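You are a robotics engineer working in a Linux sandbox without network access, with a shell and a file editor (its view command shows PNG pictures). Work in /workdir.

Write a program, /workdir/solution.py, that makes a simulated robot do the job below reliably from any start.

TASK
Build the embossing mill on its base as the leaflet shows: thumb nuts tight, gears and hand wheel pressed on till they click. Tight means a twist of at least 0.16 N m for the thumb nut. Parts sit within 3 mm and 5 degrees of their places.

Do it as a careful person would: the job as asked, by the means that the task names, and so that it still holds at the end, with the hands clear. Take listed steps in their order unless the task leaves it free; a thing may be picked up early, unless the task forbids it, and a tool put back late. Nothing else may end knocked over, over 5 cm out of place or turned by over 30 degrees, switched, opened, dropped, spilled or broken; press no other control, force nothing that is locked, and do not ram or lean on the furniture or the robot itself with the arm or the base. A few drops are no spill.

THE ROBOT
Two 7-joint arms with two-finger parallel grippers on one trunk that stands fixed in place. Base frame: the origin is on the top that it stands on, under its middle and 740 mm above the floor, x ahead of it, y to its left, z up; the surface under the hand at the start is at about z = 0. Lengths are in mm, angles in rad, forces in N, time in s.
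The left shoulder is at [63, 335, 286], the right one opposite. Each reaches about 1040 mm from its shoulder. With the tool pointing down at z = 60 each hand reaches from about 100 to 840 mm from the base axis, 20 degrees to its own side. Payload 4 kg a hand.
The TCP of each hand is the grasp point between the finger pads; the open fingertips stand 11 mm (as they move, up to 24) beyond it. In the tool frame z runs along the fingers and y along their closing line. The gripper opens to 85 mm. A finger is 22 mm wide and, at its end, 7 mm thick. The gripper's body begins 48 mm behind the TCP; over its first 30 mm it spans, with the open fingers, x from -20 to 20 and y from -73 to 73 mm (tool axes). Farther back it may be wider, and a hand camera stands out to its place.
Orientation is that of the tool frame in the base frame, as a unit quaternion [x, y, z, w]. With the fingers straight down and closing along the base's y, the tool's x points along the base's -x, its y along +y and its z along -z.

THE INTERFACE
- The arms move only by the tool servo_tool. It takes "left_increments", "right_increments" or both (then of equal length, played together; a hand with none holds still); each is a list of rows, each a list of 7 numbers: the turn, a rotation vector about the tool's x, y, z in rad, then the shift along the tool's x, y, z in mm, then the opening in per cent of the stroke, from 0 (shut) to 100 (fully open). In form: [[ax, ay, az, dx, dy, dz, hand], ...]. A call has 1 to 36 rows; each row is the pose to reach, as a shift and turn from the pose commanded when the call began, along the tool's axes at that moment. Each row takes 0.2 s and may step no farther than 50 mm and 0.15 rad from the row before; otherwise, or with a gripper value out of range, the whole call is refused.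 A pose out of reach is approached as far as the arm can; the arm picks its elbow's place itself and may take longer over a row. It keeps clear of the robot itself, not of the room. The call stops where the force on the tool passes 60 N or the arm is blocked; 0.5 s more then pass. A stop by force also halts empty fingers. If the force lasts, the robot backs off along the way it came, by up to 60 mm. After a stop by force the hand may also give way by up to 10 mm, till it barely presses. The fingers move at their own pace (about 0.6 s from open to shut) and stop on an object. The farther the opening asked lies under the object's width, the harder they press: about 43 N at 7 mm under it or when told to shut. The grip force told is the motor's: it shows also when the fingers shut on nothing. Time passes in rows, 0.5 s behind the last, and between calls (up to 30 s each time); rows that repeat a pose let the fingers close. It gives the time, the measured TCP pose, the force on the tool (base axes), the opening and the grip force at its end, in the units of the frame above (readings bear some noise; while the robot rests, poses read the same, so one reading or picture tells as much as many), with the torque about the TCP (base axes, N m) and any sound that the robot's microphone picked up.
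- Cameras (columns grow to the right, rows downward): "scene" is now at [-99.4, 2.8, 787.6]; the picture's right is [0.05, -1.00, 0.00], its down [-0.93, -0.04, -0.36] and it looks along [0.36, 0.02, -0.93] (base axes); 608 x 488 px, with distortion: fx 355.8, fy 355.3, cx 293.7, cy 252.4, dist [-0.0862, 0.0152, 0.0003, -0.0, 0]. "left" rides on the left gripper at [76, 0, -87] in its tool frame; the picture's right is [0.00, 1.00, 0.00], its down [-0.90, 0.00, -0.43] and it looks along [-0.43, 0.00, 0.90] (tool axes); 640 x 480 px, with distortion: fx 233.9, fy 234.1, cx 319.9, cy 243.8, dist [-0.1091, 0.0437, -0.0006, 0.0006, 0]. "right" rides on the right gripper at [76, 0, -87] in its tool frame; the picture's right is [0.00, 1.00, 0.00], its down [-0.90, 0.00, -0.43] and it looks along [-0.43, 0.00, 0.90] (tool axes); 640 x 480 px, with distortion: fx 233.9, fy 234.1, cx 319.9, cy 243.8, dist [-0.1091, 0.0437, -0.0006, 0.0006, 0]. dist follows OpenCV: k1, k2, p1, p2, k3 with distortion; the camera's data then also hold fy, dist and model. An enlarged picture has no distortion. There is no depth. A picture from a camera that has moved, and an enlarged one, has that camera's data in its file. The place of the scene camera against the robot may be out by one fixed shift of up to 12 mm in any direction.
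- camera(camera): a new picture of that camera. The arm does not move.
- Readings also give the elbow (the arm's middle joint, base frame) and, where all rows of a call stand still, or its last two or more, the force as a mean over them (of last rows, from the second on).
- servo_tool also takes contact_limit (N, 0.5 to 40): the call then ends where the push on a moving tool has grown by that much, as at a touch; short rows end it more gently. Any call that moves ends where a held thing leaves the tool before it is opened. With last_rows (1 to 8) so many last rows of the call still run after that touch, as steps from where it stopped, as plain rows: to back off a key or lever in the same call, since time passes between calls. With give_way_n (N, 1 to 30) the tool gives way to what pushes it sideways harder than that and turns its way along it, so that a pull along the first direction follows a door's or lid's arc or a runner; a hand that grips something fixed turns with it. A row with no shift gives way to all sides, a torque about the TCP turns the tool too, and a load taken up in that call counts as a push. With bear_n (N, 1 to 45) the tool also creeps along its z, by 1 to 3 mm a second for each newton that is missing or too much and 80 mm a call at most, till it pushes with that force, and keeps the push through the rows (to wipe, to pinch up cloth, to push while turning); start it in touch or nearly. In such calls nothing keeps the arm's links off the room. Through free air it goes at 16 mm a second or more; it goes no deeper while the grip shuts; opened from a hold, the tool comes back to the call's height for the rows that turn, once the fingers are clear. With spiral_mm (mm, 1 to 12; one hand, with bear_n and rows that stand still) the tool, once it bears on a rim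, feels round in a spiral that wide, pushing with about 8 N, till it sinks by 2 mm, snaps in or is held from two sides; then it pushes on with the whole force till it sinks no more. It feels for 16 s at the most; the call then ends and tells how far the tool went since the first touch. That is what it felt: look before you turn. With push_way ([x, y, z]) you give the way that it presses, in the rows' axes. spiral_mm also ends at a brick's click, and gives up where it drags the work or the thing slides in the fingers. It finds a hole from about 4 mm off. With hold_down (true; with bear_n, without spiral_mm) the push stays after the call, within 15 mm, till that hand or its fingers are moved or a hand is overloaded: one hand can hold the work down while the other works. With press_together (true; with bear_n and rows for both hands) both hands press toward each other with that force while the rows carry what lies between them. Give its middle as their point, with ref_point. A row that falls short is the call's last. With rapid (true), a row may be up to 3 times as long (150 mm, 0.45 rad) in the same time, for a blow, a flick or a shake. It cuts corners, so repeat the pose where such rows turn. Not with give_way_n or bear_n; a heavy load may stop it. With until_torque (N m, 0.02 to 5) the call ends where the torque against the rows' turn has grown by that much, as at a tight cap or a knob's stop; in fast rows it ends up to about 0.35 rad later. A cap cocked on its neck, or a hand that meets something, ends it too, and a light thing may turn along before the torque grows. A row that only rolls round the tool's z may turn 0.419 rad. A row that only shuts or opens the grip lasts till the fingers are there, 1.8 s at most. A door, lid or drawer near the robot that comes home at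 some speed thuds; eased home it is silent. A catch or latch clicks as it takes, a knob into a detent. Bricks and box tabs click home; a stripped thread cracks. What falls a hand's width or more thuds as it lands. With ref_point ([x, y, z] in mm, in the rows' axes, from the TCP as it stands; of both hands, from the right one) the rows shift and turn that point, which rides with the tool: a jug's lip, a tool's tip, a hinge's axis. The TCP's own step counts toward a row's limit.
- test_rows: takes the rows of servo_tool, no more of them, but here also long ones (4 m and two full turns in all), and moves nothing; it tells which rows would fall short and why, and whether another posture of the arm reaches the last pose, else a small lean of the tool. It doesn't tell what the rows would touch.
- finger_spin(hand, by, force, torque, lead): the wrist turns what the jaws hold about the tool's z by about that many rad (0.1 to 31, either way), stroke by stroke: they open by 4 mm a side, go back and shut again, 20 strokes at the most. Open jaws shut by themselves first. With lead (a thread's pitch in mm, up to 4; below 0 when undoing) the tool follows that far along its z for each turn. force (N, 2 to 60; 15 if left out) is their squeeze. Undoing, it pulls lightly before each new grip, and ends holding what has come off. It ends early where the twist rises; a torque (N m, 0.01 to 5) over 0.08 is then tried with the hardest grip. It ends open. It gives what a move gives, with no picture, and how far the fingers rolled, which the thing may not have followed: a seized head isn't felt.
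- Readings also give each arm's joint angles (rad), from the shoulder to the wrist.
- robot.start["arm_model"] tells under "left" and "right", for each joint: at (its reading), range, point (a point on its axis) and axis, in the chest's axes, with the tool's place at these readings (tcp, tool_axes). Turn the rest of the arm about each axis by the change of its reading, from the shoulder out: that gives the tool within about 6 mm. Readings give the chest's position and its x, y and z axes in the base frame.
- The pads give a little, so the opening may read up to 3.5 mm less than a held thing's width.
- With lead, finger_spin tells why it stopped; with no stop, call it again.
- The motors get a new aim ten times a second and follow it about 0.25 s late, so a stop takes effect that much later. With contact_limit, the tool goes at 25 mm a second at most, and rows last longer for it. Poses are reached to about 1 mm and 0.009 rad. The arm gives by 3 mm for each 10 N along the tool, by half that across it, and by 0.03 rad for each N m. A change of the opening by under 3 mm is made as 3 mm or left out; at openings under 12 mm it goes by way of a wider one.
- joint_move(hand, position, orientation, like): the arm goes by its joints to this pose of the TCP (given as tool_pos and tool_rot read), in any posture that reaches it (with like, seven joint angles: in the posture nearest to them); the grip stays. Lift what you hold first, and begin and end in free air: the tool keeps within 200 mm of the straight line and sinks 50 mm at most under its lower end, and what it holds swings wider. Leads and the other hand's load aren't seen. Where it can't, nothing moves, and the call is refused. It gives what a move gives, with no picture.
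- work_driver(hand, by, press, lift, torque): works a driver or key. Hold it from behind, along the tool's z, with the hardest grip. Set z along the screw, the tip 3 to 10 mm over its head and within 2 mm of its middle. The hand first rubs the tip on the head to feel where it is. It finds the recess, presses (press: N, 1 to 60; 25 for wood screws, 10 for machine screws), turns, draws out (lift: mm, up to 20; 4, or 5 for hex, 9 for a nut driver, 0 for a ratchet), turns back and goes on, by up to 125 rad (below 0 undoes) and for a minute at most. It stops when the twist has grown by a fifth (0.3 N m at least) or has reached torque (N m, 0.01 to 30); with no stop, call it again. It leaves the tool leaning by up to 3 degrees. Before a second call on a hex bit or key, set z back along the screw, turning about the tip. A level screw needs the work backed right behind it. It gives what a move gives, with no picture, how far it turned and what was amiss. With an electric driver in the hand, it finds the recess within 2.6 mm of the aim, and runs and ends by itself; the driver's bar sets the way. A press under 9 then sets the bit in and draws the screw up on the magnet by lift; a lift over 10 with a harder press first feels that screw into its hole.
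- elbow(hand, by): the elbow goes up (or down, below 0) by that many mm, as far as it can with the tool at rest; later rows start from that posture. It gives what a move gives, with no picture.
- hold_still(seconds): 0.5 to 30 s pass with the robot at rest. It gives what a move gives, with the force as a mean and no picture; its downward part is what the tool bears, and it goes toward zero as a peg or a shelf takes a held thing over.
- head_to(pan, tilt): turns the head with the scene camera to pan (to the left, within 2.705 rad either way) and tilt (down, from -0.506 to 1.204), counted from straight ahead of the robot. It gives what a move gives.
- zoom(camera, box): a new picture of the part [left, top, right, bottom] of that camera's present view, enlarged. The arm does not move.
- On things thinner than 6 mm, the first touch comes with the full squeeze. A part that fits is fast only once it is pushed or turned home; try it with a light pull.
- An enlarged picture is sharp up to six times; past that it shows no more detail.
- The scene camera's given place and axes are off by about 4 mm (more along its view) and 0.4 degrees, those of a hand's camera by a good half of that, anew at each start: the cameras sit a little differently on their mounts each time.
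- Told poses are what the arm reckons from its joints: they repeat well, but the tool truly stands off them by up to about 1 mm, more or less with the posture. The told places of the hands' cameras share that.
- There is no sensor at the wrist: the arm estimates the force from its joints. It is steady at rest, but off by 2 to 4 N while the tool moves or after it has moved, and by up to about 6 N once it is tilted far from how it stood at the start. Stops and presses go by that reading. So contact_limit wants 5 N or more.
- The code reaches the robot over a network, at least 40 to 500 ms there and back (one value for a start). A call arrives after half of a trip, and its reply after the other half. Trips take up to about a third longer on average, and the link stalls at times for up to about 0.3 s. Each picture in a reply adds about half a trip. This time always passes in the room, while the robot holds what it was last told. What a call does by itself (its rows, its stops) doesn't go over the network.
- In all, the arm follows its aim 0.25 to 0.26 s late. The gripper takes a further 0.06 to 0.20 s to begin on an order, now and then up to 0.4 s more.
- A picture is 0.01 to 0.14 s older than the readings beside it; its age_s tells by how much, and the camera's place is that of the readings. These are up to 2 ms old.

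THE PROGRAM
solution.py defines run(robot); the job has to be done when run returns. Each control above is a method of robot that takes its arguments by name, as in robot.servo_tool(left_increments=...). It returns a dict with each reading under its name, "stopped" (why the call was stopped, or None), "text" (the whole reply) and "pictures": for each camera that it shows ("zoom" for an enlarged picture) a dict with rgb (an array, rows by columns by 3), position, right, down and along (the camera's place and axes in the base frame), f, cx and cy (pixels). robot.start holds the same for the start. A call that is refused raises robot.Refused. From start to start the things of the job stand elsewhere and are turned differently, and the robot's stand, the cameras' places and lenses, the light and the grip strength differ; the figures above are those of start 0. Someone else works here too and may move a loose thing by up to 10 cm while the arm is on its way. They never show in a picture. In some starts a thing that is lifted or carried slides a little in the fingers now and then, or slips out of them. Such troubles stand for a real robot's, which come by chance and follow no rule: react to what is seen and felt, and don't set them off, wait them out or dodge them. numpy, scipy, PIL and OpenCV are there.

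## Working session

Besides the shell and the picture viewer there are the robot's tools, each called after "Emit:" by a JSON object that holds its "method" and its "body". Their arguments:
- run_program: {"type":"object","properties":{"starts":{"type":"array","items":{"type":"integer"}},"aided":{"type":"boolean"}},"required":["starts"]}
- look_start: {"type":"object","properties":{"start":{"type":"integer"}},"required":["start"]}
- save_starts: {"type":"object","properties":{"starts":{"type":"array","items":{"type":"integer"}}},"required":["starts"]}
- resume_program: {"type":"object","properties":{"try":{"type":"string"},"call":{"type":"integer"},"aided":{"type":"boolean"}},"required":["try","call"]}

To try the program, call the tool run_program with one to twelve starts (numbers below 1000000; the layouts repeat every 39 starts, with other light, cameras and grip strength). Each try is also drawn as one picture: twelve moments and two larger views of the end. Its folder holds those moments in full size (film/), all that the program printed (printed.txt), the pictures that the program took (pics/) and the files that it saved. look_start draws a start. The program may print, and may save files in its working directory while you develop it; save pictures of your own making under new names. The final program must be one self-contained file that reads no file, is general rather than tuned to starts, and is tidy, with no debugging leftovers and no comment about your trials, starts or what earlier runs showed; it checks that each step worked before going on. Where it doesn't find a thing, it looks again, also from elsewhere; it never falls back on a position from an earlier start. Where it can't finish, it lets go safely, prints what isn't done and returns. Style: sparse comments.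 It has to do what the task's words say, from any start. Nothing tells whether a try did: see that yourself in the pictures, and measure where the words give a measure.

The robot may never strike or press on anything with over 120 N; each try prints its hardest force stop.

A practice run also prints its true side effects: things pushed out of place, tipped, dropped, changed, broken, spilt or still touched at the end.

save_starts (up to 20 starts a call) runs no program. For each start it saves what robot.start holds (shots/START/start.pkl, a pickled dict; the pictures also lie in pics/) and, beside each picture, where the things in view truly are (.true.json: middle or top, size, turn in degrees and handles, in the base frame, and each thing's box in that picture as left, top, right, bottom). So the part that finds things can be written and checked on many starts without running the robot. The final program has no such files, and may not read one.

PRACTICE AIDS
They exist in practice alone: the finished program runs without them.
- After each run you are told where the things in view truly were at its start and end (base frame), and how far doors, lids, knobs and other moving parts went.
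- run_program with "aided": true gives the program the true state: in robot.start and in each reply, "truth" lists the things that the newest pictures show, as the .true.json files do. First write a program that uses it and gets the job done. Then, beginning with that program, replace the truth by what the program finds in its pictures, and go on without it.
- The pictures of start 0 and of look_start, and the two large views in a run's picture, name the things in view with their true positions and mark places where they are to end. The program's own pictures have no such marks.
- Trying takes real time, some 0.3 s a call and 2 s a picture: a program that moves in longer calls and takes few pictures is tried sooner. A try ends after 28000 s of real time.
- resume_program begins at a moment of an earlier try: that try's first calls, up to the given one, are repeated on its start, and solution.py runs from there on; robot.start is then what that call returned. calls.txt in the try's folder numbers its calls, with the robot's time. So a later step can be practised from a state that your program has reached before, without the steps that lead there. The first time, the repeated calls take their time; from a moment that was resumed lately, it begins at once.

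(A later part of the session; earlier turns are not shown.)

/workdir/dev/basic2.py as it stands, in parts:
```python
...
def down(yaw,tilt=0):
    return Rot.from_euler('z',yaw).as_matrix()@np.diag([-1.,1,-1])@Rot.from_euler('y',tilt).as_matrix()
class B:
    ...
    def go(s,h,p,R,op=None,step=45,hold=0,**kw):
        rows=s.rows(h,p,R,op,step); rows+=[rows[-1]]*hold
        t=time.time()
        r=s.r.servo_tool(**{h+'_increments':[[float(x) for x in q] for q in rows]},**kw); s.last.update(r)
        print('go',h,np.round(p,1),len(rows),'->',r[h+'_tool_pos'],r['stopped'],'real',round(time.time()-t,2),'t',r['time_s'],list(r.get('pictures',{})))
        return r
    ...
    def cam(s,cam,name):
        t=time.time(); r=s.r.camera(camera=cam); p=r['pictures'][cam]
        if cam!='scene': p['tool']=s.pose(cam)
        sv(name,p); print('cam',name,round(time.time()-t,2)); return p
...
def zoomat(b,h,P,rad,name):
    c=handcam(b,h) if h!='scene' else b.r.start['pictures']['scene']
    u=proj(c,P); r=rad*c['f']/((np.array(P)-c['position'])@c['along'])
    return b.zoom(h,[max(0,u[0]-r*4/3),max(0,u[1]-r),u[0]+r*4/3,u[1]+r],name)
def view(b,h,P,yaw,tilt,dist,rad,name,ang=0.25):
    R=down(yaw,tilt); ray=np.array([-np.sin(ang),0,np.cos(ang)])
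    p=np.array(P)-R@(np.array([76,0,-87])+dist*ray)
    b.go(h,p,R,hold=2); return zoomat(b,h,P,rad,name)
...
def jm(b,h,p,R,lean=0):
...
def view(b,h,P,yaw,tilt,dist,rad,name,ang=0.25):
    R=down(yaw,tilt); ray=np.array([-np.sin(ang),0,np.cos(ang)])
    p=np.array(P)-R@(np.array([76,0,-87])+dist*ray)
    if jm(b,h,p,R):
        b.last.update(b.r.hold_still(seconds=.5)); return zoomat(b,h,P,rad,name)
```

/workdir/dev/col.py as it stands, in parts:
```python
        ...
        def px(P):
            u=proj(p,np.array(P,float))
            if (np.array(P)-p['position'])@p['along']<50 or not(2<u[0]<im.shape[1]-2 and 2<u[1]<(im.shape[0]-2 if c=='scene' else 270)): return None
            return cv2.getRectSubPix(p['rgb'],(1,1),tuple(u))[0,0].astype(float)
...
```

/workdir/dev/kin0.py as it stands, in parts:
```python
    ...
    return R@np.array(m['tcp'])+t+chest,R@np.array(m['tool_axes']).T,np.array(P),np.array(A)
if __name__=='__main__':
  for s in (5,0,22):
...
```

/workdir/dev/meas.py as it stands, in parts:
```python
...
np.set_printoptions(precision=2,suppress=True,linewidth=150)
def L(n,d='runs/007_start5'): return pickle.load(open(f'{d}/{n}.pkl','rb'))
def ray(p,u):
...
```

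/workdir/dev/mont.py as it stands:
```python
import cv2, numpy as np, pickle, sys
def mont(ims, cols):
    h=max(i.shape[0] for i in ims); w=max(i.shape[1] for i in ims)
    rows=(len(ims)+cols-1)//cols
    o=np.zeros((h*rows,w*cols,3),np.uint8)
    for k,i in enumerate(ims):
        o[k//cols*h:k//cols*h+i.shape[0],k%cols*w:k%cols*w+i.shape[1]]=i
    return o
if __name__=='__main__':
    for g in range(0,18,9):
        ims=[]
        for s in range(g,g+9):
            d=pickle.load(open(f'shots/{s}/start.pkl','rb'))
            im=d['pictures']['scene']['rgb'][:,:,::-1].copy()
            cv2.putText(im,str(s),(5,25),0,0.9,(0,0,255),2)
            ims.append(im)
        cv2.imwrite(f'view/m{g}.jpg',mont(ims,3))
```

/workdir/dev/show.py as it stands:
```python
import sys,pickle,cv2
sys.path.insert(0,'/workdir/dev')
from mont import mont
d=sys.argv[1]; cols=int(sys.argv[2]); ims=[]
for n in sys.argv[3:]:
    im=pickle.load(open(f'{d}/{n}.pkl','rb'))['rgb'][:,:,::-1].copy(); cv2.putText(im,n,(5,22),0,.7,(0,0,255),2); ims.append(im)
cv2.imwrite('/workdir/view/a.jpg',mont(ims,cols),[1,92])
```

```bash
cd /workdir; mkdir -p src; cat > src/00_head.py <<'E'
"""Builds the embossing mill: finds each part, plans a grasp that also suits its seat, fits it and checks it."""
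import itertools

import cv2
import numpy as np
from numpy import pi
from numpy.linalg import inv, norm
from scipy.spatial.transform import Rotation

X, Y, Z = np.eye(3)


class Trouble(Exception):
    """A step did not work; it may be tried again."""


def frame(R=np.eye(3), p=(0, 0, 0)):
    T = np.eye(4)
    T[:3, :3], T[:3, 3] = R, p
    return T


def shift(*p):
    return frame(p=np.ravel(p))


def turn(vector):
    return frame(Rotation.from_rotvec(vector).as_matrix())


def nudge(x):
    return shift(x[:3]) @ turn(x[3:6])


def carry(T, points):
    return np.asarray(points, float) @ T[:3, :3].T + T[:3, 3]


def unit(v):
    return v / norm(v, axis=-1, keepdims=True)


def rotvec(T):
    return Rotation.from_matrix(T[..., :3, :3]).as_rotvec()


def between(A, B, t):
    return frame(A[:3, :3], A[:3, 3] + t * (B[:3, 3] - A[:3, 3])) @ turn(t * rotvec(inv(A) @ B))


def spaced(lo, hi, step):
    n = max(1, int(round((hi - lo) / step)))
    return lo + (np.arange(n) + 0.5) * (hi - lo) / n
E
cat > src/10_shapes.py <<'E'


# ---------------------------------------------------------------- shapes

class Solid:
    """A box, or a cylinder along one axis, given by its bounds."""

    def __init__(self, x, y, z, axis=None, edged=True, painted=True):
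        self.lo, self.hi = np.array([v if np.ndim(v) else (-v, v) for v in (x, y, z)], float).T
        self.mid, self.half = (self.lo + self.hi) / 2, (self.hi - self.lo) / 2
        self.axis, self.edged, self.painted = axis, edged, painted
        if axis is not None:
            self.across = [(axis + 1) % 3, (axis + 2) % 3]
            self.radius = self.half[self.across[0]]

    def distance(self, points):
        d = np.abs(points - self.mid)
        if self.axis is None:
            d = d - self.half
        else:
            d = np.stack([norm(d[..., self.across], axis=-1) - self.radius, d[..., self.axis] - self.half[self.axis]], -1)
        return norm(np.maximum(d, 0), axis=-1) + np.minimum(d.max(-1), 0)

    def hides(self, points, eye, grow):
        start, way = points - self.mid, eye - points + 1e-9
        a, b = (-self.half - grow - start) / way, (self.half + grow - start) / way
        enter, leave = np.maximum(np.minimum(a, b).max(1), 0), np.minimum(np.maximum(a, b).min(1), 1)
        if self.axis is not None:
            s, w = start[:, self.across], way[:, self.across]
            t = np.clip(-(s * w).sum(1) / (w * w).sum(1), enter, leave)
            return (enter < leave) & (norm(s + t[:, None] * w, axis=1) < self.radius + grow)
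        return enter < leave

    def ring(self, angles):
        u, v = np.eye(3)[self.across]
        return np.outer(np.cos(angles), u) + np.outer(np.sin(angles), v)

    def corners(self):
        if self.axis is None:
            return self.mid + self.half * np.array(list(itertools.product((-1, 1), repeat=3)))
        rim = self.mid + self.radius * self.ring(spaced(0, 2 * pi, 0.3))
        along = np.eye(3)[self.axis] * self.half
        return np.vstack([rim - along, rim + along])

    def edges(self, step):
        if self.axis is None:
            pairs = itertools.combinations(self.corners(), 2)
            return np.vstack([segment(a, b, step, 1.5) for a, b in pairs if np.count_nonzero(np.abs(a - b) > 1e-6) == 1])
        angles = spaced(0, 2 * pi, min(step / self.radius, 0.26))
        along = np.eye(3)[self.axis] * self.half
        return np.vstack([np.c_[self.mid + s * along + self.radius * self.ring(angles), self.ring(angles + pi / 2)] for s in (-1, 1)])

    def flanks(self, eye, step):
        d = (eye - self.mid)[self.across]
        if norm(d) < 1.05 * self.radius:
            return np.zeros((0, 6))
        angles = np.arctan2(d[1], d[0]) + np.array([-1, 1]) * np.arccos(self.radius / norm(d))
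        along = np.eye(3)[self.axis] * self.half
        return np.vstack([segment(p - along, p + along, step, 0.7) for p in self.mid + self.radius * self.ring(angles)])

    def skin(self, step):
        grid = [np.linspace(a, b, int(np.ceil((b - a) / step)) + 1) for a, b in zip(self.lo, self.hi)]
        points = np.stack(np.meshgrid(*grid), -1).reshape(-1, 3)
        points = points[np.abs(self.distance(points)) < 1e-6]
        if self.axis is None:
            return points
        rim = self.radius * self.ring(spaced(0, 2 * pi, min(step / self.radius, 0.8)))
        axis = self.mid + np.outer(grid[self.axis] - self.mid[self.axis], np.eye(3)[self.axis])
        return np.vstack([points, (axis[:, None] + rim).reshape(-1, 3)])


def rod(radius, z, x=0.0, y=0.0, **more):
    return Solid((x - radius, x + radius), (y - radius, y + radius), z, axis=2, **more)


def axle(radius, y, z=0.0, **more):
    return Solid(radius, y, (z - radius, z + radius), axis=1, **more)


def segment(a, b, step, trim=0.0):
    a, b = np.array(a, float), np.array(b, float)
    length = norm(b - a)
    trim = min(trim, length / 3)
    points = a + np.outer(spaced(trim, length - trim, step), (b - a) / length)
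    return np.c_[points, np.tile((b - a) / length, (len(points), 1))]


def polygon(corners, step, trim=0.0):
    return np.vstack([segment(a, b, step, trim) for a, b in zip(corners, np.roll(corners, 1, 0))])


class Shape:
    """Solids less cuts, with the edges that a picture shows of them (rows of point and direction)."""

    def __init__(self, solids, cuts=(), lines=(), step=2.0):
        self.solids, self.cuts, self.step = solids, cuts, step
        edges = np.vstack([np.zeros((0, 6))] + [s.edges(step) for s in [*solids, *cuts] if s.edged])
        keep = np.abs(self.distance(edges[:, :3])) < 0.05
        for cut in cuts:
            keep &= cut.distance(edges[:, :3]) > -0.05
            if cut.axis == 1:
                keep &= norm((edges[:, :3] - cut.mid)[:, cut.across], axis=1) > cut.radius - 0.05
        self.edges = np.vstack([edges[keep], *lines])
        self.corners = np.vstack([s.corners() for s in solids])
        self.mid = (self.corners.min(0) + self.corners.max(0)) / 2
        self.radius = norm(self.corners - self.mid, axis=1).max()
        self._skin = None

    @property
    def skin(self):
        if self._skin is None:
            self._skin = np.vstack([s.skin(4.0) for s in self.solids])
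        return self._skin

    def distance(self, points):
        return np.min([s.distance(points) for s in self.solids], 0)

    def hides(self, points, eye, grow):
        return np.any([s.hides(points, eye, grow) for s in self.solids], 0)

    def outline(self, eye):
        round_ones = [s.flanks(eye, self.step) for s in self.solids if s.edged and s.axis is not None]
        edges = np.vstack([self.edges, *round_ones])
        return edges[~self.hides(edges[:, :3], eye, -0.15)]
E
cat > src/20_vision.py <<'E'


# ---------------------------------------------------------------- pictures

def camera_frame(picture):
    axes = np.array([picture['right'], picture['down'], picture['along']]).T
    return frame(Rotation.from_matrix(axes).as_matrix(), picture['position'])


class View:
    """An enlarged (so undistorted) picture, and the things known to stand in its way."""

    def __init__(self, picture, correction=np.eye(4), blockers=()):
        self.told = camera_frame(picture)
        self.pose = self.told @ correction
        self.f, self.centre = picture['f'], np.array([picture['cx'], picture['cy']])
        self.image = cv2.GaussianBlur(picture['rgb'].astype(np.float32), (0, 0), 0.8)
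        self.size = np.array(self.image.shape[1::-1])
        self.blockers = list(blockers)

    @property
    def eye(self):
        return self.pose[:3, 3]

    def project(self, points):
        c = (points - self.eye) @ self.pose[:3, :3]
        return self.f * c[..., :2] / np.maximum(c[..., 2:], 1.0) + self.centre

    def sample(self, pixels):
        return cv2.remap(self.image, pixels.astype(np.float32), None, cv2.INTER_LINEAR, borderMode=cv2.BORDER_REPLICATE)

    def shows(self, points, others=()):
        pixels = self.project(points)
        seen = ((pixels > 3) & (pixels < self.size - 4)).all(1)
        for shape, pose in [*self.blockers, *others]:
            index = np.flatnonzero(seen)
            if len(index):
                local = inv(pose)
                seen[index] = ~shape.hides(carry(local, points[index]), carry(local, self.eye), 0.5)
        return seen


def find_edges(view, shape, pose, reach, others=()):
    """For each visible edge point: the picture's edge within reach (mm) across it, and how clear that is."""
    edges = shape.outline(carry(inv(pose), view.eye))
    edges = edges[view.shows(carry(pose, edges[:, :3]), others)]
    scale = view.f / norm(carry(pose, shape.mid) - view.eye)
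    pixels = view.project(carry(pose, edges[:, :3]))
    along = view.project(carry(pose, edges[:, :3] + 0.1 * edges[:, 3:])) - pixels
    keep = norm(along, axis=1) > 0.02 * scale
    points, pixels, along = edges[keep, :3], pixels[keep], unit(along[keep])
    normal = along[:, ::-1] * (1, -1)
    if not len(points):
        return points, normal, np.zeros(0), np.zeros(0), np.zeros(0), scale
    n = int(np.clip(np.ceil(reach * scale), 2, 60))
    offsets = np.arange(-n - 2, n + 3)
    across = pixels[:, None] + normal[:, None] * offsets[:, None]
    profile = np.mean([view.sample(across + k * along[:, None]) for k in (-1.5, 0, 1.5)], 0)
    slope = norm(profile[:, 2:] - profile[:, :-2], axis=2) / np.sqrt(profile[:, 1:-1].mean(2) / 128 + 0.1)
    before, here, after = slope[:, :-2], slope[:, 1:-1], slope[:, 2:]
    clear = np.where((here >= before) & (here > after), here ** 2 / (here ** 2 + 12.0 ** 2), 0)
    best = np.argmax(clear * np.exp(-(offsets[2:-2] / n) ** 2), 1)
    before, here, after, clear = (a[np.arange(len(best)), best] for a in (before, here, after, clear))
    offset = best - n + np.clip(0.5 * (after - before) / np.maximum(2 * here - before - after, 1e-6), -0.5, 0.5)
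    return points, normal, (normal * pixels).sum(1) + offset, clear, offset, scale


def align(views, shape, poses_of, sigma, reaches, others=()):
    """The parameters, spread by sigma about zero, for which poses_of lays the shape on the views' edges."""
    sigma = np.asarray(sigma, float)
    x = np.zeros(len(sigma))
    for reach in reaches:
        found = [find_edges(v, shape, T, reach, others) for v, T in zip(views, poses_of(x))]
        weight = np.concatenate([f[3] for f in found])
        if weight.sum() < 5:
            break
        width = np.concatenate([np.full(len(f[3]), max(0.3 * reach, 0.6 / f[5])) for f in found])

        def misses(x):
            return np.concatenate([((v.project(carry(T, f[0])) * f[1]).sum(1) - f[2]) / f[5]
                                   for v, T, f in zip(views, poses_of(x), found)]) / width

        miss = misses(x)
        J = np.stack([(misses(x + step) - miss) * 1e3 for step in np.diag(sigma) * 1e-3], 1)
        u = np.zeros(len(x))
        for _ in range(6):
            w = 0.3 * weight / (1 + (miss + J @ u) ** 2) ** 1.5
            u = -np.linalg.solve(J.T @ (J * w[:, None]) + np.eye(len(x)), J.T @ (w * miss) + x / sigma)
        x = x + u * sigma
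    return x


def fit_pose(views, shape, pose, sigma, reaches, axes=np.eye(4), others=()):
    """The pose moved onto the views' edges; sigma holds for shifts and turns along the given axes."""
    pivot = frame(axes[:3, :3], carry(pose, shape.mid))
    rest = inv(pivot) @ pose
    x = align(views, shape, lambda x: [pivot @ nudge(x) @ rest] * len(views), sigma, reaches, others)
    return pivot @ nudge(x) @ rest


def edge_score(view, shape, pose, others=()):
    """How much of the visible outline lies on edges, and what share of the outline is visible."""
    points, _, _, clear, offset, scale = find_edges(view, shape, pose, 1.0, others)
    if len(points) < 8:
        return 0.0, 0.0
    on_edge = np.sqrt(clear) * np.exp(-(offset / max(0.6 * scale, 1.3)) ** 2)
    return on_edge.mean(), len(points) / len(shape.outline(carry(inv(pose), view.eye)))
E
cat > dev/dims.py <<'E'
import sys,pickle
for f in ('00_head','10_shapes','20_vision'): exec(open(f'/workdir/src/{f}.py').read())
sys.path.insert(0,'dev'); from mont import mont
np.set_printoptions(precision=2,suppress=True,linewidth=150)
def L(n,d='runs/007_start5'): return pickle.load(open(f'{d}/{n}.pkl','rb'))
def draw(v,shape,T,k=1.5,others=()):
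    im=cv2.resize(v.image[:,:,::-1].astype(np.uint8),None,fx=k,fy=k,interpolation=cv2.INTER_CUBIC)
    e=shape.outline(carry(inv(T),v.eye)); W=carry(T,e[:,:3]); W=W[v.shows(W,others)]
    for u in v.project(W): cv2.circle(im,tuple((((u+.5)*k-.5)*8).astype(int)),8,(0,0,255) ,-1,cv2.LINE_AA,3)
    return im
def base(h=12,W=80,Lh=95,px=30,py=70,top=142,pr=4,gx=50,gy=36,gt=32,sx=68,sy=83,sr=5,st=15,ta=-94,tb=-85,tw=8,ch=1.5,gr=4):
    s=[Solid(W,Lh,(0,h))]
    for a in(-1,1):
        for b in(-1,1):
            s+=[rod(pr,(h,top-ch),a*px,b*py),rod(pr-1,(top-ch,top),a*px,b*py),rod(gr,(h,gt-3),a*gx,b*gy),rod(sr,(h,st),a*sx,b*sy)]
    return Shape(s,lines=[polygon(np.array([[0,ta,h],[tw,tb,h],[-tw,tb,h]]),1.0,1)],step=3)
if __name__=='__main__':
    pics=[L('base0'),L('base1'),L('base3'),L('base4'),L('base2','runs/006_start5'),L('post','runs/006_start5'),L('peg','runs/006_start5')]
    V=[View(p) for p in pics[:4]]
    sh=base(); T0=shift(247.5,-41.5,0)
    def poses(x): return [v.told@inv(nudge(x[6:]))@inv(v.told)@T0@nudge(x[:6]) for v in V]
    x=align(V,sh,poses,[5,5,3,.002,.002,.03,3,3,3,.006,.006,.006],[4,3,2,2,1,1,.6]); print(x[:3],x[3:6]*57.3,x[6:9],x[9:]*57.3)
    print([edge_score(v,sh,T) for v,T in zip(V,poses(x))])
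    for v,T in zip(V,poses(x)): print(carry(inv(T),carry(fit_pose([v],sh,T,[2,2,2,.001,.001,.01],[1,.6]),[0,0,0])))
    cv2.imwrite('view/a.jpg',mont([draw(v,sh,T) for v,T in zip(V,poses(x))],2),[1,92])
E
python3 dev/dims.py
```

```text
[0.26 0.26 1.79] [-0.06 -0.08 -0.13] [ 1.46  0.58 -3.86] [-0.18 -0.09  0.05]
[(np.float64(0.648762231268069), 0.9558823529411765), (np.float64(0.6673930123804261), 0.7873955960516325), (np.float64(0.6549910080892779), 0.7343873517786561), (np.float64(0.6367045349402726), 1.0)]
[ 0.16 -0.13 -0.6 ]
[-0.18  0.04 -0.17]
[-0.11  0.01 -0.8 ]
[ 0.59 -0.06  0.82]
```

View /workdir/view/a.jpg

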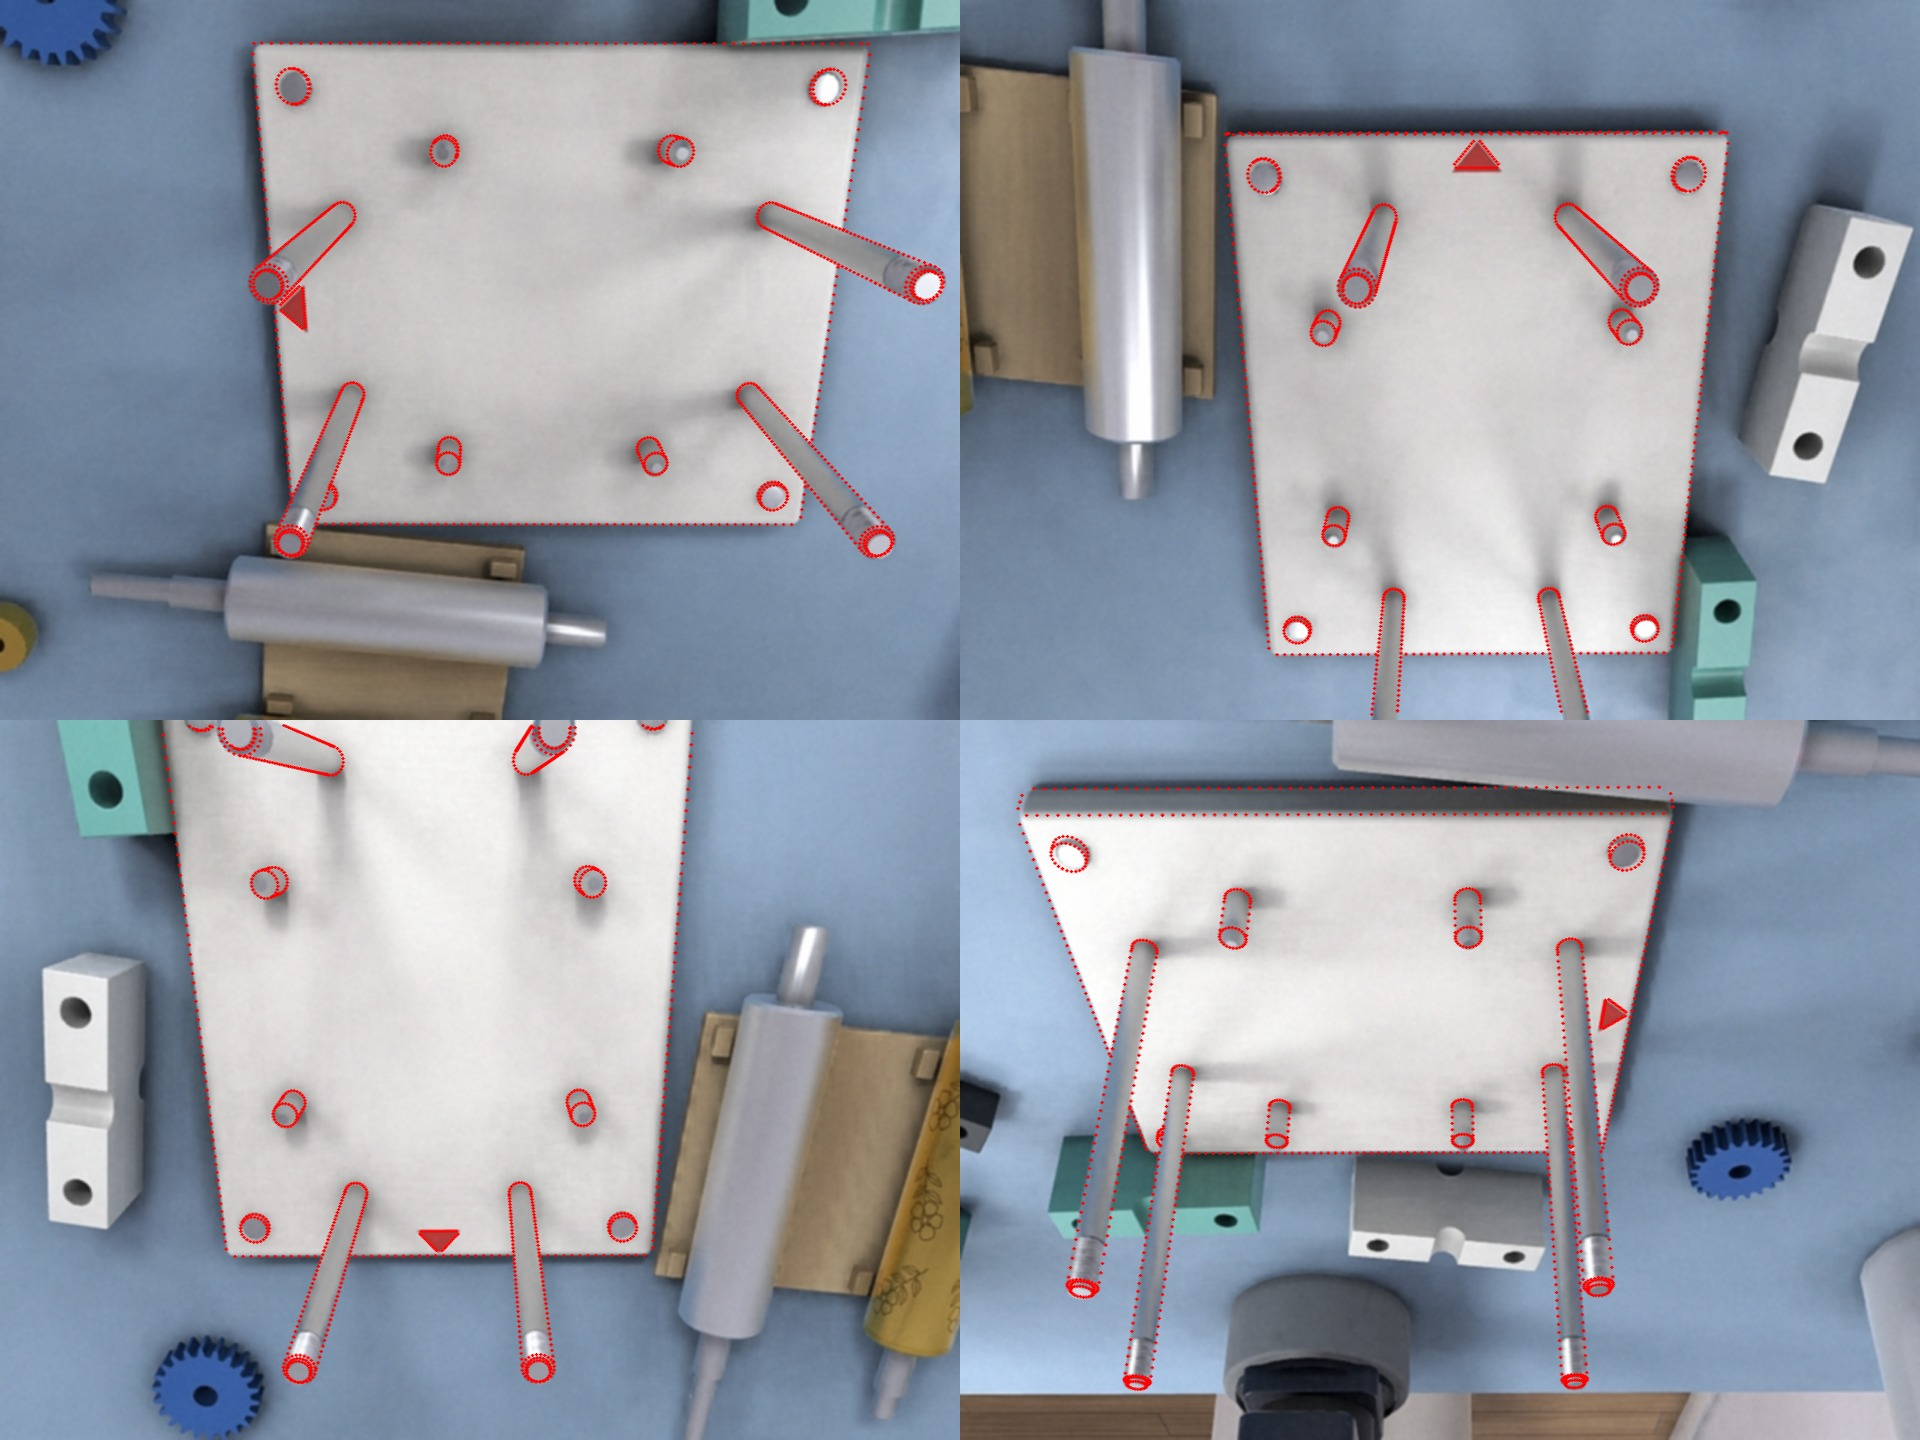

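```bash
cd /workdir; cat > dev/dims2.py <<'E'
exec(open('/workdir/dev/dims.py').read().split("if __name__")[0])
from scipy.optimize import least_squares
pics=[L('base0'),L('base1'),L('base3'),L('base4'),L('base2','runs/006_start5'),L('post','runs/006_start5'),L('peg','runs/006_start5')]
V=[View(p) for p in pics[:4]]
T0=shift(247.7,-41.3,0)
# per-feature-group fit with free shifts
sh=base()
def poses(x): return [v.told@inv(nudge(x[6:]))@inv(v.told)@T0@nudge(x[:6]) for v in V]
def tops(h,ch=1.3,rt=3):
    s=[]
    for a in(-1,1):
        for b in(-1,1): s+=[rod(4,(30,h-ch),a*30,b*70),rod(rt,(h-ch,h),a*30,b*70)]
    return Shape(s)
for h in (10,12,14):
  for top in (138,140,142,144):
    sh=base(h=h,top=top,st=h+2,gt=h+20,W=79.6,Lh=94.6)
    x=align(V,sh,poses,[5,5,3,.002,.002,.03,3,3,3,.006,.006,.006],[4,3,2,2,1,1,.6]); print(h,top,x[:3],x[3:6]*57.3,x[6:9],x[9:]*57.3,np.mean([edge_score(v,sh,T)[0] for v,T in zip(V,poses(x))]).round(3))
ims=[cv2.resize(p['rgb'][:,:,::-1],None,fx=1,fy=1) for p in pics[4:]]
ims.append(cv2.resize(pics[3]['rgb'][320:460,380:470,::-1],None,fx=3.4,fy=3.4,interpolation=cv2.INTER_CUBIC))
cv2.imwrite('view/a.jpg',mont(ims,2))
E
python3 dev/dims2.py
```

```text
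10 138 [-0.06 -0.08  3.33] [-0.13 -0.01 -0.09] [ 1.43  0.26 -2.87] [-0.16 -0.08  0.01] 0.651
10 140 [-0.05 -0.07  3.85] [-0.05 -0.05  0.03] [ 1.22 -0.11 -3.01] [-0.24 -0.03 -0.07] 0.693
10 142 [-0.15 -0.    1.32] [-0.04  0.02 -0.05] [ 1.53  0.6  -1.64] [ 0.03 -0.1  -0.03] 0.677
10 144 [-0.2   0.05  1.37] [-0.01  0.03  0.01] [ 1.29  0.92 -1.77] [ 0.08 -0.04 -0.1 ] 0.645
12 138 [-0.13 -0.08  1.25] [-0.06 -0.01  0.06] [ 1.1   0.22 -2.85] [-0.16 -0.   -0.11] 0.644
12 140 [-0.05 -0.09  1.27] [-0.13 -0.01 -0.1 ] [ 1.47  0.2  -2.82] [-0.16 -0.09  0.02] 0.659
12 142 [-0.05 -0.08  1.66] [-0.05 -0.06  0.04] [ 1.2  -0.22 -2.83] [-0.25 -0.02 -0.08] 0.696
12 144 [-0.1  -0.06  1.13] [-0.07 -0.01 -0.01] [ 1.34  0.71 -2.92] [-0.08 -0.05 -0.06] 0.683
14 138 [-0.13 -0.08 -0.78] [-0.05 -0.03  0.07] [ 1.16  0.02 -2.84] [-0.19 -0.01 -0.11] 0.634
14 140 [-0.13 -0.08 -0.7 ] [-0.06 -0.02  0.07] [ 1.08  0.07 -2.87] [-0.19  0.01 -0.12] 0.638
14 142 [-0.06 -0.09 -0.73] [-0.13 -0.01 -0.09] [ 1.43  0.2  -2.81] [-0.16 -0.08  0.01] 0.652
14 144 [-0.06 -0.07 -0.23] [-0.05 -0.05  0.04] [ 1.2  -0.13 -2.96] [-0.24 -0.02 -0.08] 0.69
```

View /workdir/view/a.jpg

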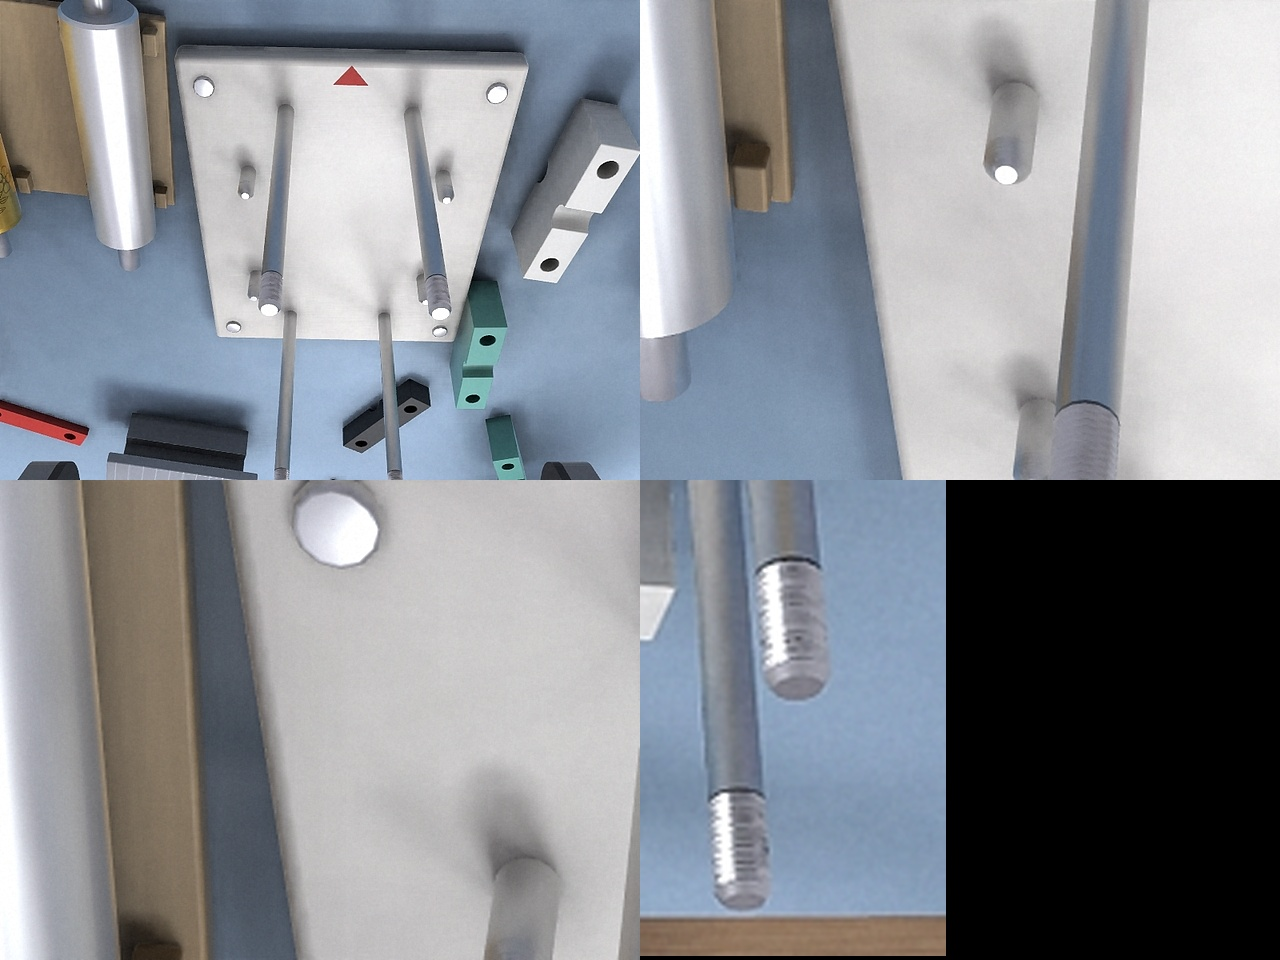

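```bash
cd /workdir; cat dev/basic2.py > solution.py; cat >> solution.py <<'E'
def probe(b,h,p,R,tag,op=None):
    p0,R0=b.pose(h); rows=b.rows(h,p,R,step=1e4)
    n=30; d=R0.T@(np.array(p)-p0); w=Rot.from_matrix(R0.T@R).as_rotvec()
    rows=[[float(x) for x in list(w*k/n)+list(d*k/n)+[op if op is not None else b.open[h]]] for k in range(1,n+1)]
    r=b.r.test_rows(**{h+'_increments':rows}); t=r['text']
    import re
    m=re.search(r'row (\d+)',t)
    print('PROBE',tag,h,np.round(p0),'->',p,'first bad',np.round(p0+(np.array(p)-p0)*int(m.group(1))/n) if m else None,t[t.find('('):][:150] if m else t)
def touch(b,h,x,y,z0,z1,tag):
    b.go(h,[x,y,z0],down(rd(90)),op=0,hold=3)
    r=b.go(h,[x,y,z1],down(rd(90)),step=2,contact_limit=6); r2=b.r.hold_still(seconds=1); b.last.update(r2)
    print('TOUCH',tag,r[h+'_tool_pos'],r[h+'_wrist_force'],r2[h+'_tool_pos'],r2[h+'_wrist_force'],r2[h+'_finger_gap'],r['stopped'])
    b.go(h,[x,y,200],down(rd(90)))
rd=np.radians
def run(robot):
    b=B(robot)
    jm(b,'left',[300,330,350],down(0))
    jm(b,'right',[300,-200,230],down(rd(90)))
    touch(b,'right',290,-200,45,15,'table')
    b.go('right',[247.6,-41.3,200],down(rd(90)))
    touch(b,'right',247.6,-41.3,55,25,'plate')
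    touch(b,'right',277.6,-111.3,185,155,'post')
    for yaw in (90,180,0,-90):
        jm(b,'right',[220,0,200],down(rd(yaw)))
        for z in (200,):
            probe(b,'right',[-20,0,z],down(rd(yaw)),'mast%d'%yaw,35)
        probe(b,'right',[100,300,200],down(rd(yaw)),'leftbase%d'%yaw,35)
        probe(b,'right',[130,0,25],down(rd(yaw)),'mastlow%d'%yaw,35)
        probe(b,'right',[80,0,25],down(rd(yaw)),'mastlow%d'%yaw,35)
    jm(b,'right',[420,-60,260],down(rd(180)))
    jm(b,'left',[420,230,310],down(rd(-90),rd(-70)))
    jm(b,'right',[420,-60,260],down(rd(-90)))
    for op in (100,55,25):
        b.go('right',[420,-60,260],down(rd(-90)),op=op,hold=4)
        zoomat(b,'left',[420,-60,325],95,'g%d'%op); pickle.dump(b.pose('right'),open('g%dT.pkl'%op,'wb'))
    jm(b,'right',[420,-300,360],down(rd(-90)))
    jm(b,'left',[260,200,330],down(rd(-135),rd(-65))); b.cam('left','mast0')
    jm(b,'right',[260,-170,330],down(rd(145),rd(-65))); b.cam('right','mast1')
    print('\n'*3+' '*2600)
E
```

```text
(no output)
```

Emit:
{"method": "run_program", "body": {"starts": [5]}}

```text
start 5: the program ran to its end; ended at 108 s after 49 calls; force stops 0; side effects: none; picture: runs/008_start5/film.png
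truly, at the start (base frame, mm): side cheek middle [156.0, 52.0, 20.0], turned 3.0 degrees; side cheek middle [98.0, 198.0, 20.0], turned 22.0 degrees; white bearing middle [133.0, -70.0, 20.0], turned -9.0 degrees; white bearing middle [380.0, 298.0, 20.0], turned 78.0 degrees; black bearing middle [564.0, 339.0, 9.0], turned -76.0 degrees; black bearing middle [206.0, 151.0, 9.0], turned -34.0 degrees; pressure pad middle [214.0, 298.0, 4.0], turned -125.0 degrees; pressure pad middle [491.0, 175.0, 4.0], turned 58.0 degrees; feed table middle [326.0, 419.0, 28.0], turned 139.0 degrees; feed table middle [366.0, 190.0, 28.0], turned -14.0 degrees; plain roller middle [359.0, -114.0, 22.0], turned 179.0 degrees; patterned roller middle [431.0, -113.0, 22.0], turned 177.0 degrees; top bridge middle [453.0, -445.0, 16.0], turned 102.0 degrees; thumb nut middle [376.0, -255.0, 9.0], turned 78.0 degrees; thumb nut middle [223.0, -262.0, 9.0], turned 90.0 degrees; thumb nut middle [353.0, -493.0, 9.0], turned 140.0 degrees
truly, at the end (base frame, mm): side cheek middle [156.0, 52.0, 20.0], turned 3.0 degrees; side cheek middle [98.0, 198.0, 20.0], turned 22.0 degrees; white bearing middle [133.0, -70.0, 20.0], turned -9.0 degrees; white bearing middle [380.0, 298.0, 20.0], turned 78.0 degrees; black bearing middle [564.0, 339.0, 9.0], turned -76.0 degrees; black bearing middle [206.0, 151.0, 9.0], turned -34.0 degrees; pressure pad middle [214.0, 298.0, 4.0], turned -125.0 degrees; pressure pad middle [491.0, 175.0, 4.0], turned 58.0 degrees; feed table middle [326.0, 419.0, 28.0], turned 139.0 degrees; feed table middle [366.0, 190.0, 28.0], turned -14.0 degrees; plain roller middle [359.0, -114.0, 22.0], turned 179.0 degrees; patterned roller middle [431.0, -113.0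, 22.0], turned 177.0 degrees; top bridge middle [453.0, -445.0, 16.0], turned 102.0 degrees; thumb nut middle [376.0, -255.0, 9.0], turned 78.0 degrees; thumb nut middle [223.0, -262.0, 9.0], turned 90.0 degrees; thumb nut middle [353.0, -493.0, 9.0], turned 140.0 degrees
```

```bash
cd /workdir; d=$(ls -d runs/* | tail -1); echo $d; grep -E "PROBE|TOUCH|NOIK|REFUSED|stopped" $d/printed.txt | cut -c1-270| head -40; python3 dev/show.py $d 3 g100 g55 g25 mast0 mast1
```

```text
runs/008_start5
go right [ 290 -200   15] 15 -> [289.2, -199.9, 23.7] stopped in row 13 (right hand): the force on the tool changed by as much as was asked; the commanded pose now lies on the row's line, as far along as the tool got real 3.49 t 19.4 []
TOUCH table [289.2, -199.9, 23.7] [1.4, 0.6, 1.5] [289.4, -199.9, 23.7] [1.3, 0.5, 1.1] 0.0 stopped in row 13 (right hand): the force on the tool changed by as much as was asked; the commanded pose now lies on the row's line, as far along as the tool got
go right [247.6 -41.3  25. ] 15 -> [247.8, -40.9, 38.0] stopped in row 10 (right hand): the force on the tool changed by as much as was asked; the commanded pose now lies on the row's line, as far along as the tool got real 2.56 t 30.6 []
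TOUCH plate [247.8, -40.9, 38.0] [2.8, 0.2, 1.1] [247.8, -40.8, 38.0] [2.7, -0.1, 0.8] 0.0 stopped in row 10 (right hand): the force on the tool changed by as much as was asked; the commanded pose now lies on the row's line, as far along as the tool got
go right [ 277.6 -111.3  155. ] 15 -> [277.3, -111.1, 167.9] stopped in row 11 (right hand): the force on the tool changed by as much as was asked; the commanded pose now lies on the row's line, as far along as the tool got real 2.89 t 38.1 []
TOUCH post [277.3, -111.1, 167.9] [1.1, -0.1, 1.9] [277.5, -111.0, 167.9] [1.4, 0.1, 1.3] 0.0 stopped in row 11 (right hand): the force on the tool changed by as much as was asked; the commanded pose now lies on the row's line, as far along as the tool got
PROBE mast90 right [220.   0. 200.] -> [-20, 0, 200] first bad [ 36.   0. 200.] (row 23: the arm would meet the robot's body; short by 4.0 mm and 0.0 rad; no clear posture reaches the last pose from here)
PROBE leftbase90 right [220.   0. 200.] -> [100, 300, 200] first bad [116. 260. 200.] (row 26: the arm would meet the other arm; short by 12.0 mm and 0.0 rad; no clear posture reaches the last pose from here)
PROBE mastlow90 right [220.   0. 200.] -> [130, 0, 25] first bad None every row is in reach
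PROBE mastlow90 right [220.   0. 200.] -> [80, 0, 25] first bad [85.  0. 31.] (row 29: the arm would meet the robot's body; short by 9.0 mm and 0.0 rad; no clear posture reaches the last pose from here; it does with the tool tur
PROBE mast180 right [220.   0. 200.] -> [-20, 0, 200] first bad [ 20.   0. 200.] (row 25: the arm would meet the robot's body; short by 6.0 mm and 0.0 rad; no clear posture reaches the last pose from here)
PROBE leftbase180 right [220.   0. 200.] -> [100, 300, 200] first bad [116. 260. 200.] (row 26: the arm would meet the other arm; short by 12.0 mm and 0.0 rad; no clear posture reaches the last pose from here)
PROBE mastlow180 right [220.   0. 200.] -> [130, 0, 25] first bad None every row is in reach
PROBE mastlow180 right [220.   0. 200.] -> [80, 0, 25] first bad None every row is in reach
PROBE mast0 right [220.   0. 200.] -> [-20, 0, 200] first bad [ 60.   0. 200.] (row 20: the arm would meet the robot's body; short by 5.0 mm and 0.0 rad; no clear posture reaches the last pose from here)
PROBE leftbase0 right [220.   0. 200.] -> [100, 300, 200] first bad [120. 250. 200.] (row 25: the arm would meet the other arm; short by 5.0 mm and 0.0 rad; no clear posture reaches the last pose from here)
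PROBE mastlow0 right [220.   0. 200.] -> [130, 0, 25] first bad None every row is in reach
PROBE mastlow0 right [220.   0. 200.] -> [80, 0, 25] first bad [99.  0. 48.] (row 26: the arm would meet the robot's body; short by 6.0 mm and 0.0 rad; no clear posture reaches the last pose from here; it does with the tool tur
PROBE mast-90 right [220.   0. 200.] -> [-20, 0, 200] first bad [ 36.   0. 200.] (row 23: the arm would meet the robot's body; short by 4.0 mm and 0.0 rad; no clear posture reaches the last pose from here)
PROBE leftbase-90 right [220.   0. 200.] -> [100, 300, 200] first bad [124. 240. 200.] (row 24: the arm would meet the other arm; short by 5.0 mm and 0.0 rad; no clear posture reaches the last pose from here)
PROBE mastlow-90 right [220.   0. 200.] -> [130, 0, 25] first bad None every row is in reach
PROBE mastlow-90 right [220.   0. 200.] -> [80, 0, 25] first bad [85.  0. 31.] (row 29: the arm would meet the robot's body; short by 8.0 mm and 0.0 rad; no clear posture reaches the last pose from here; it does with the tool tur
```

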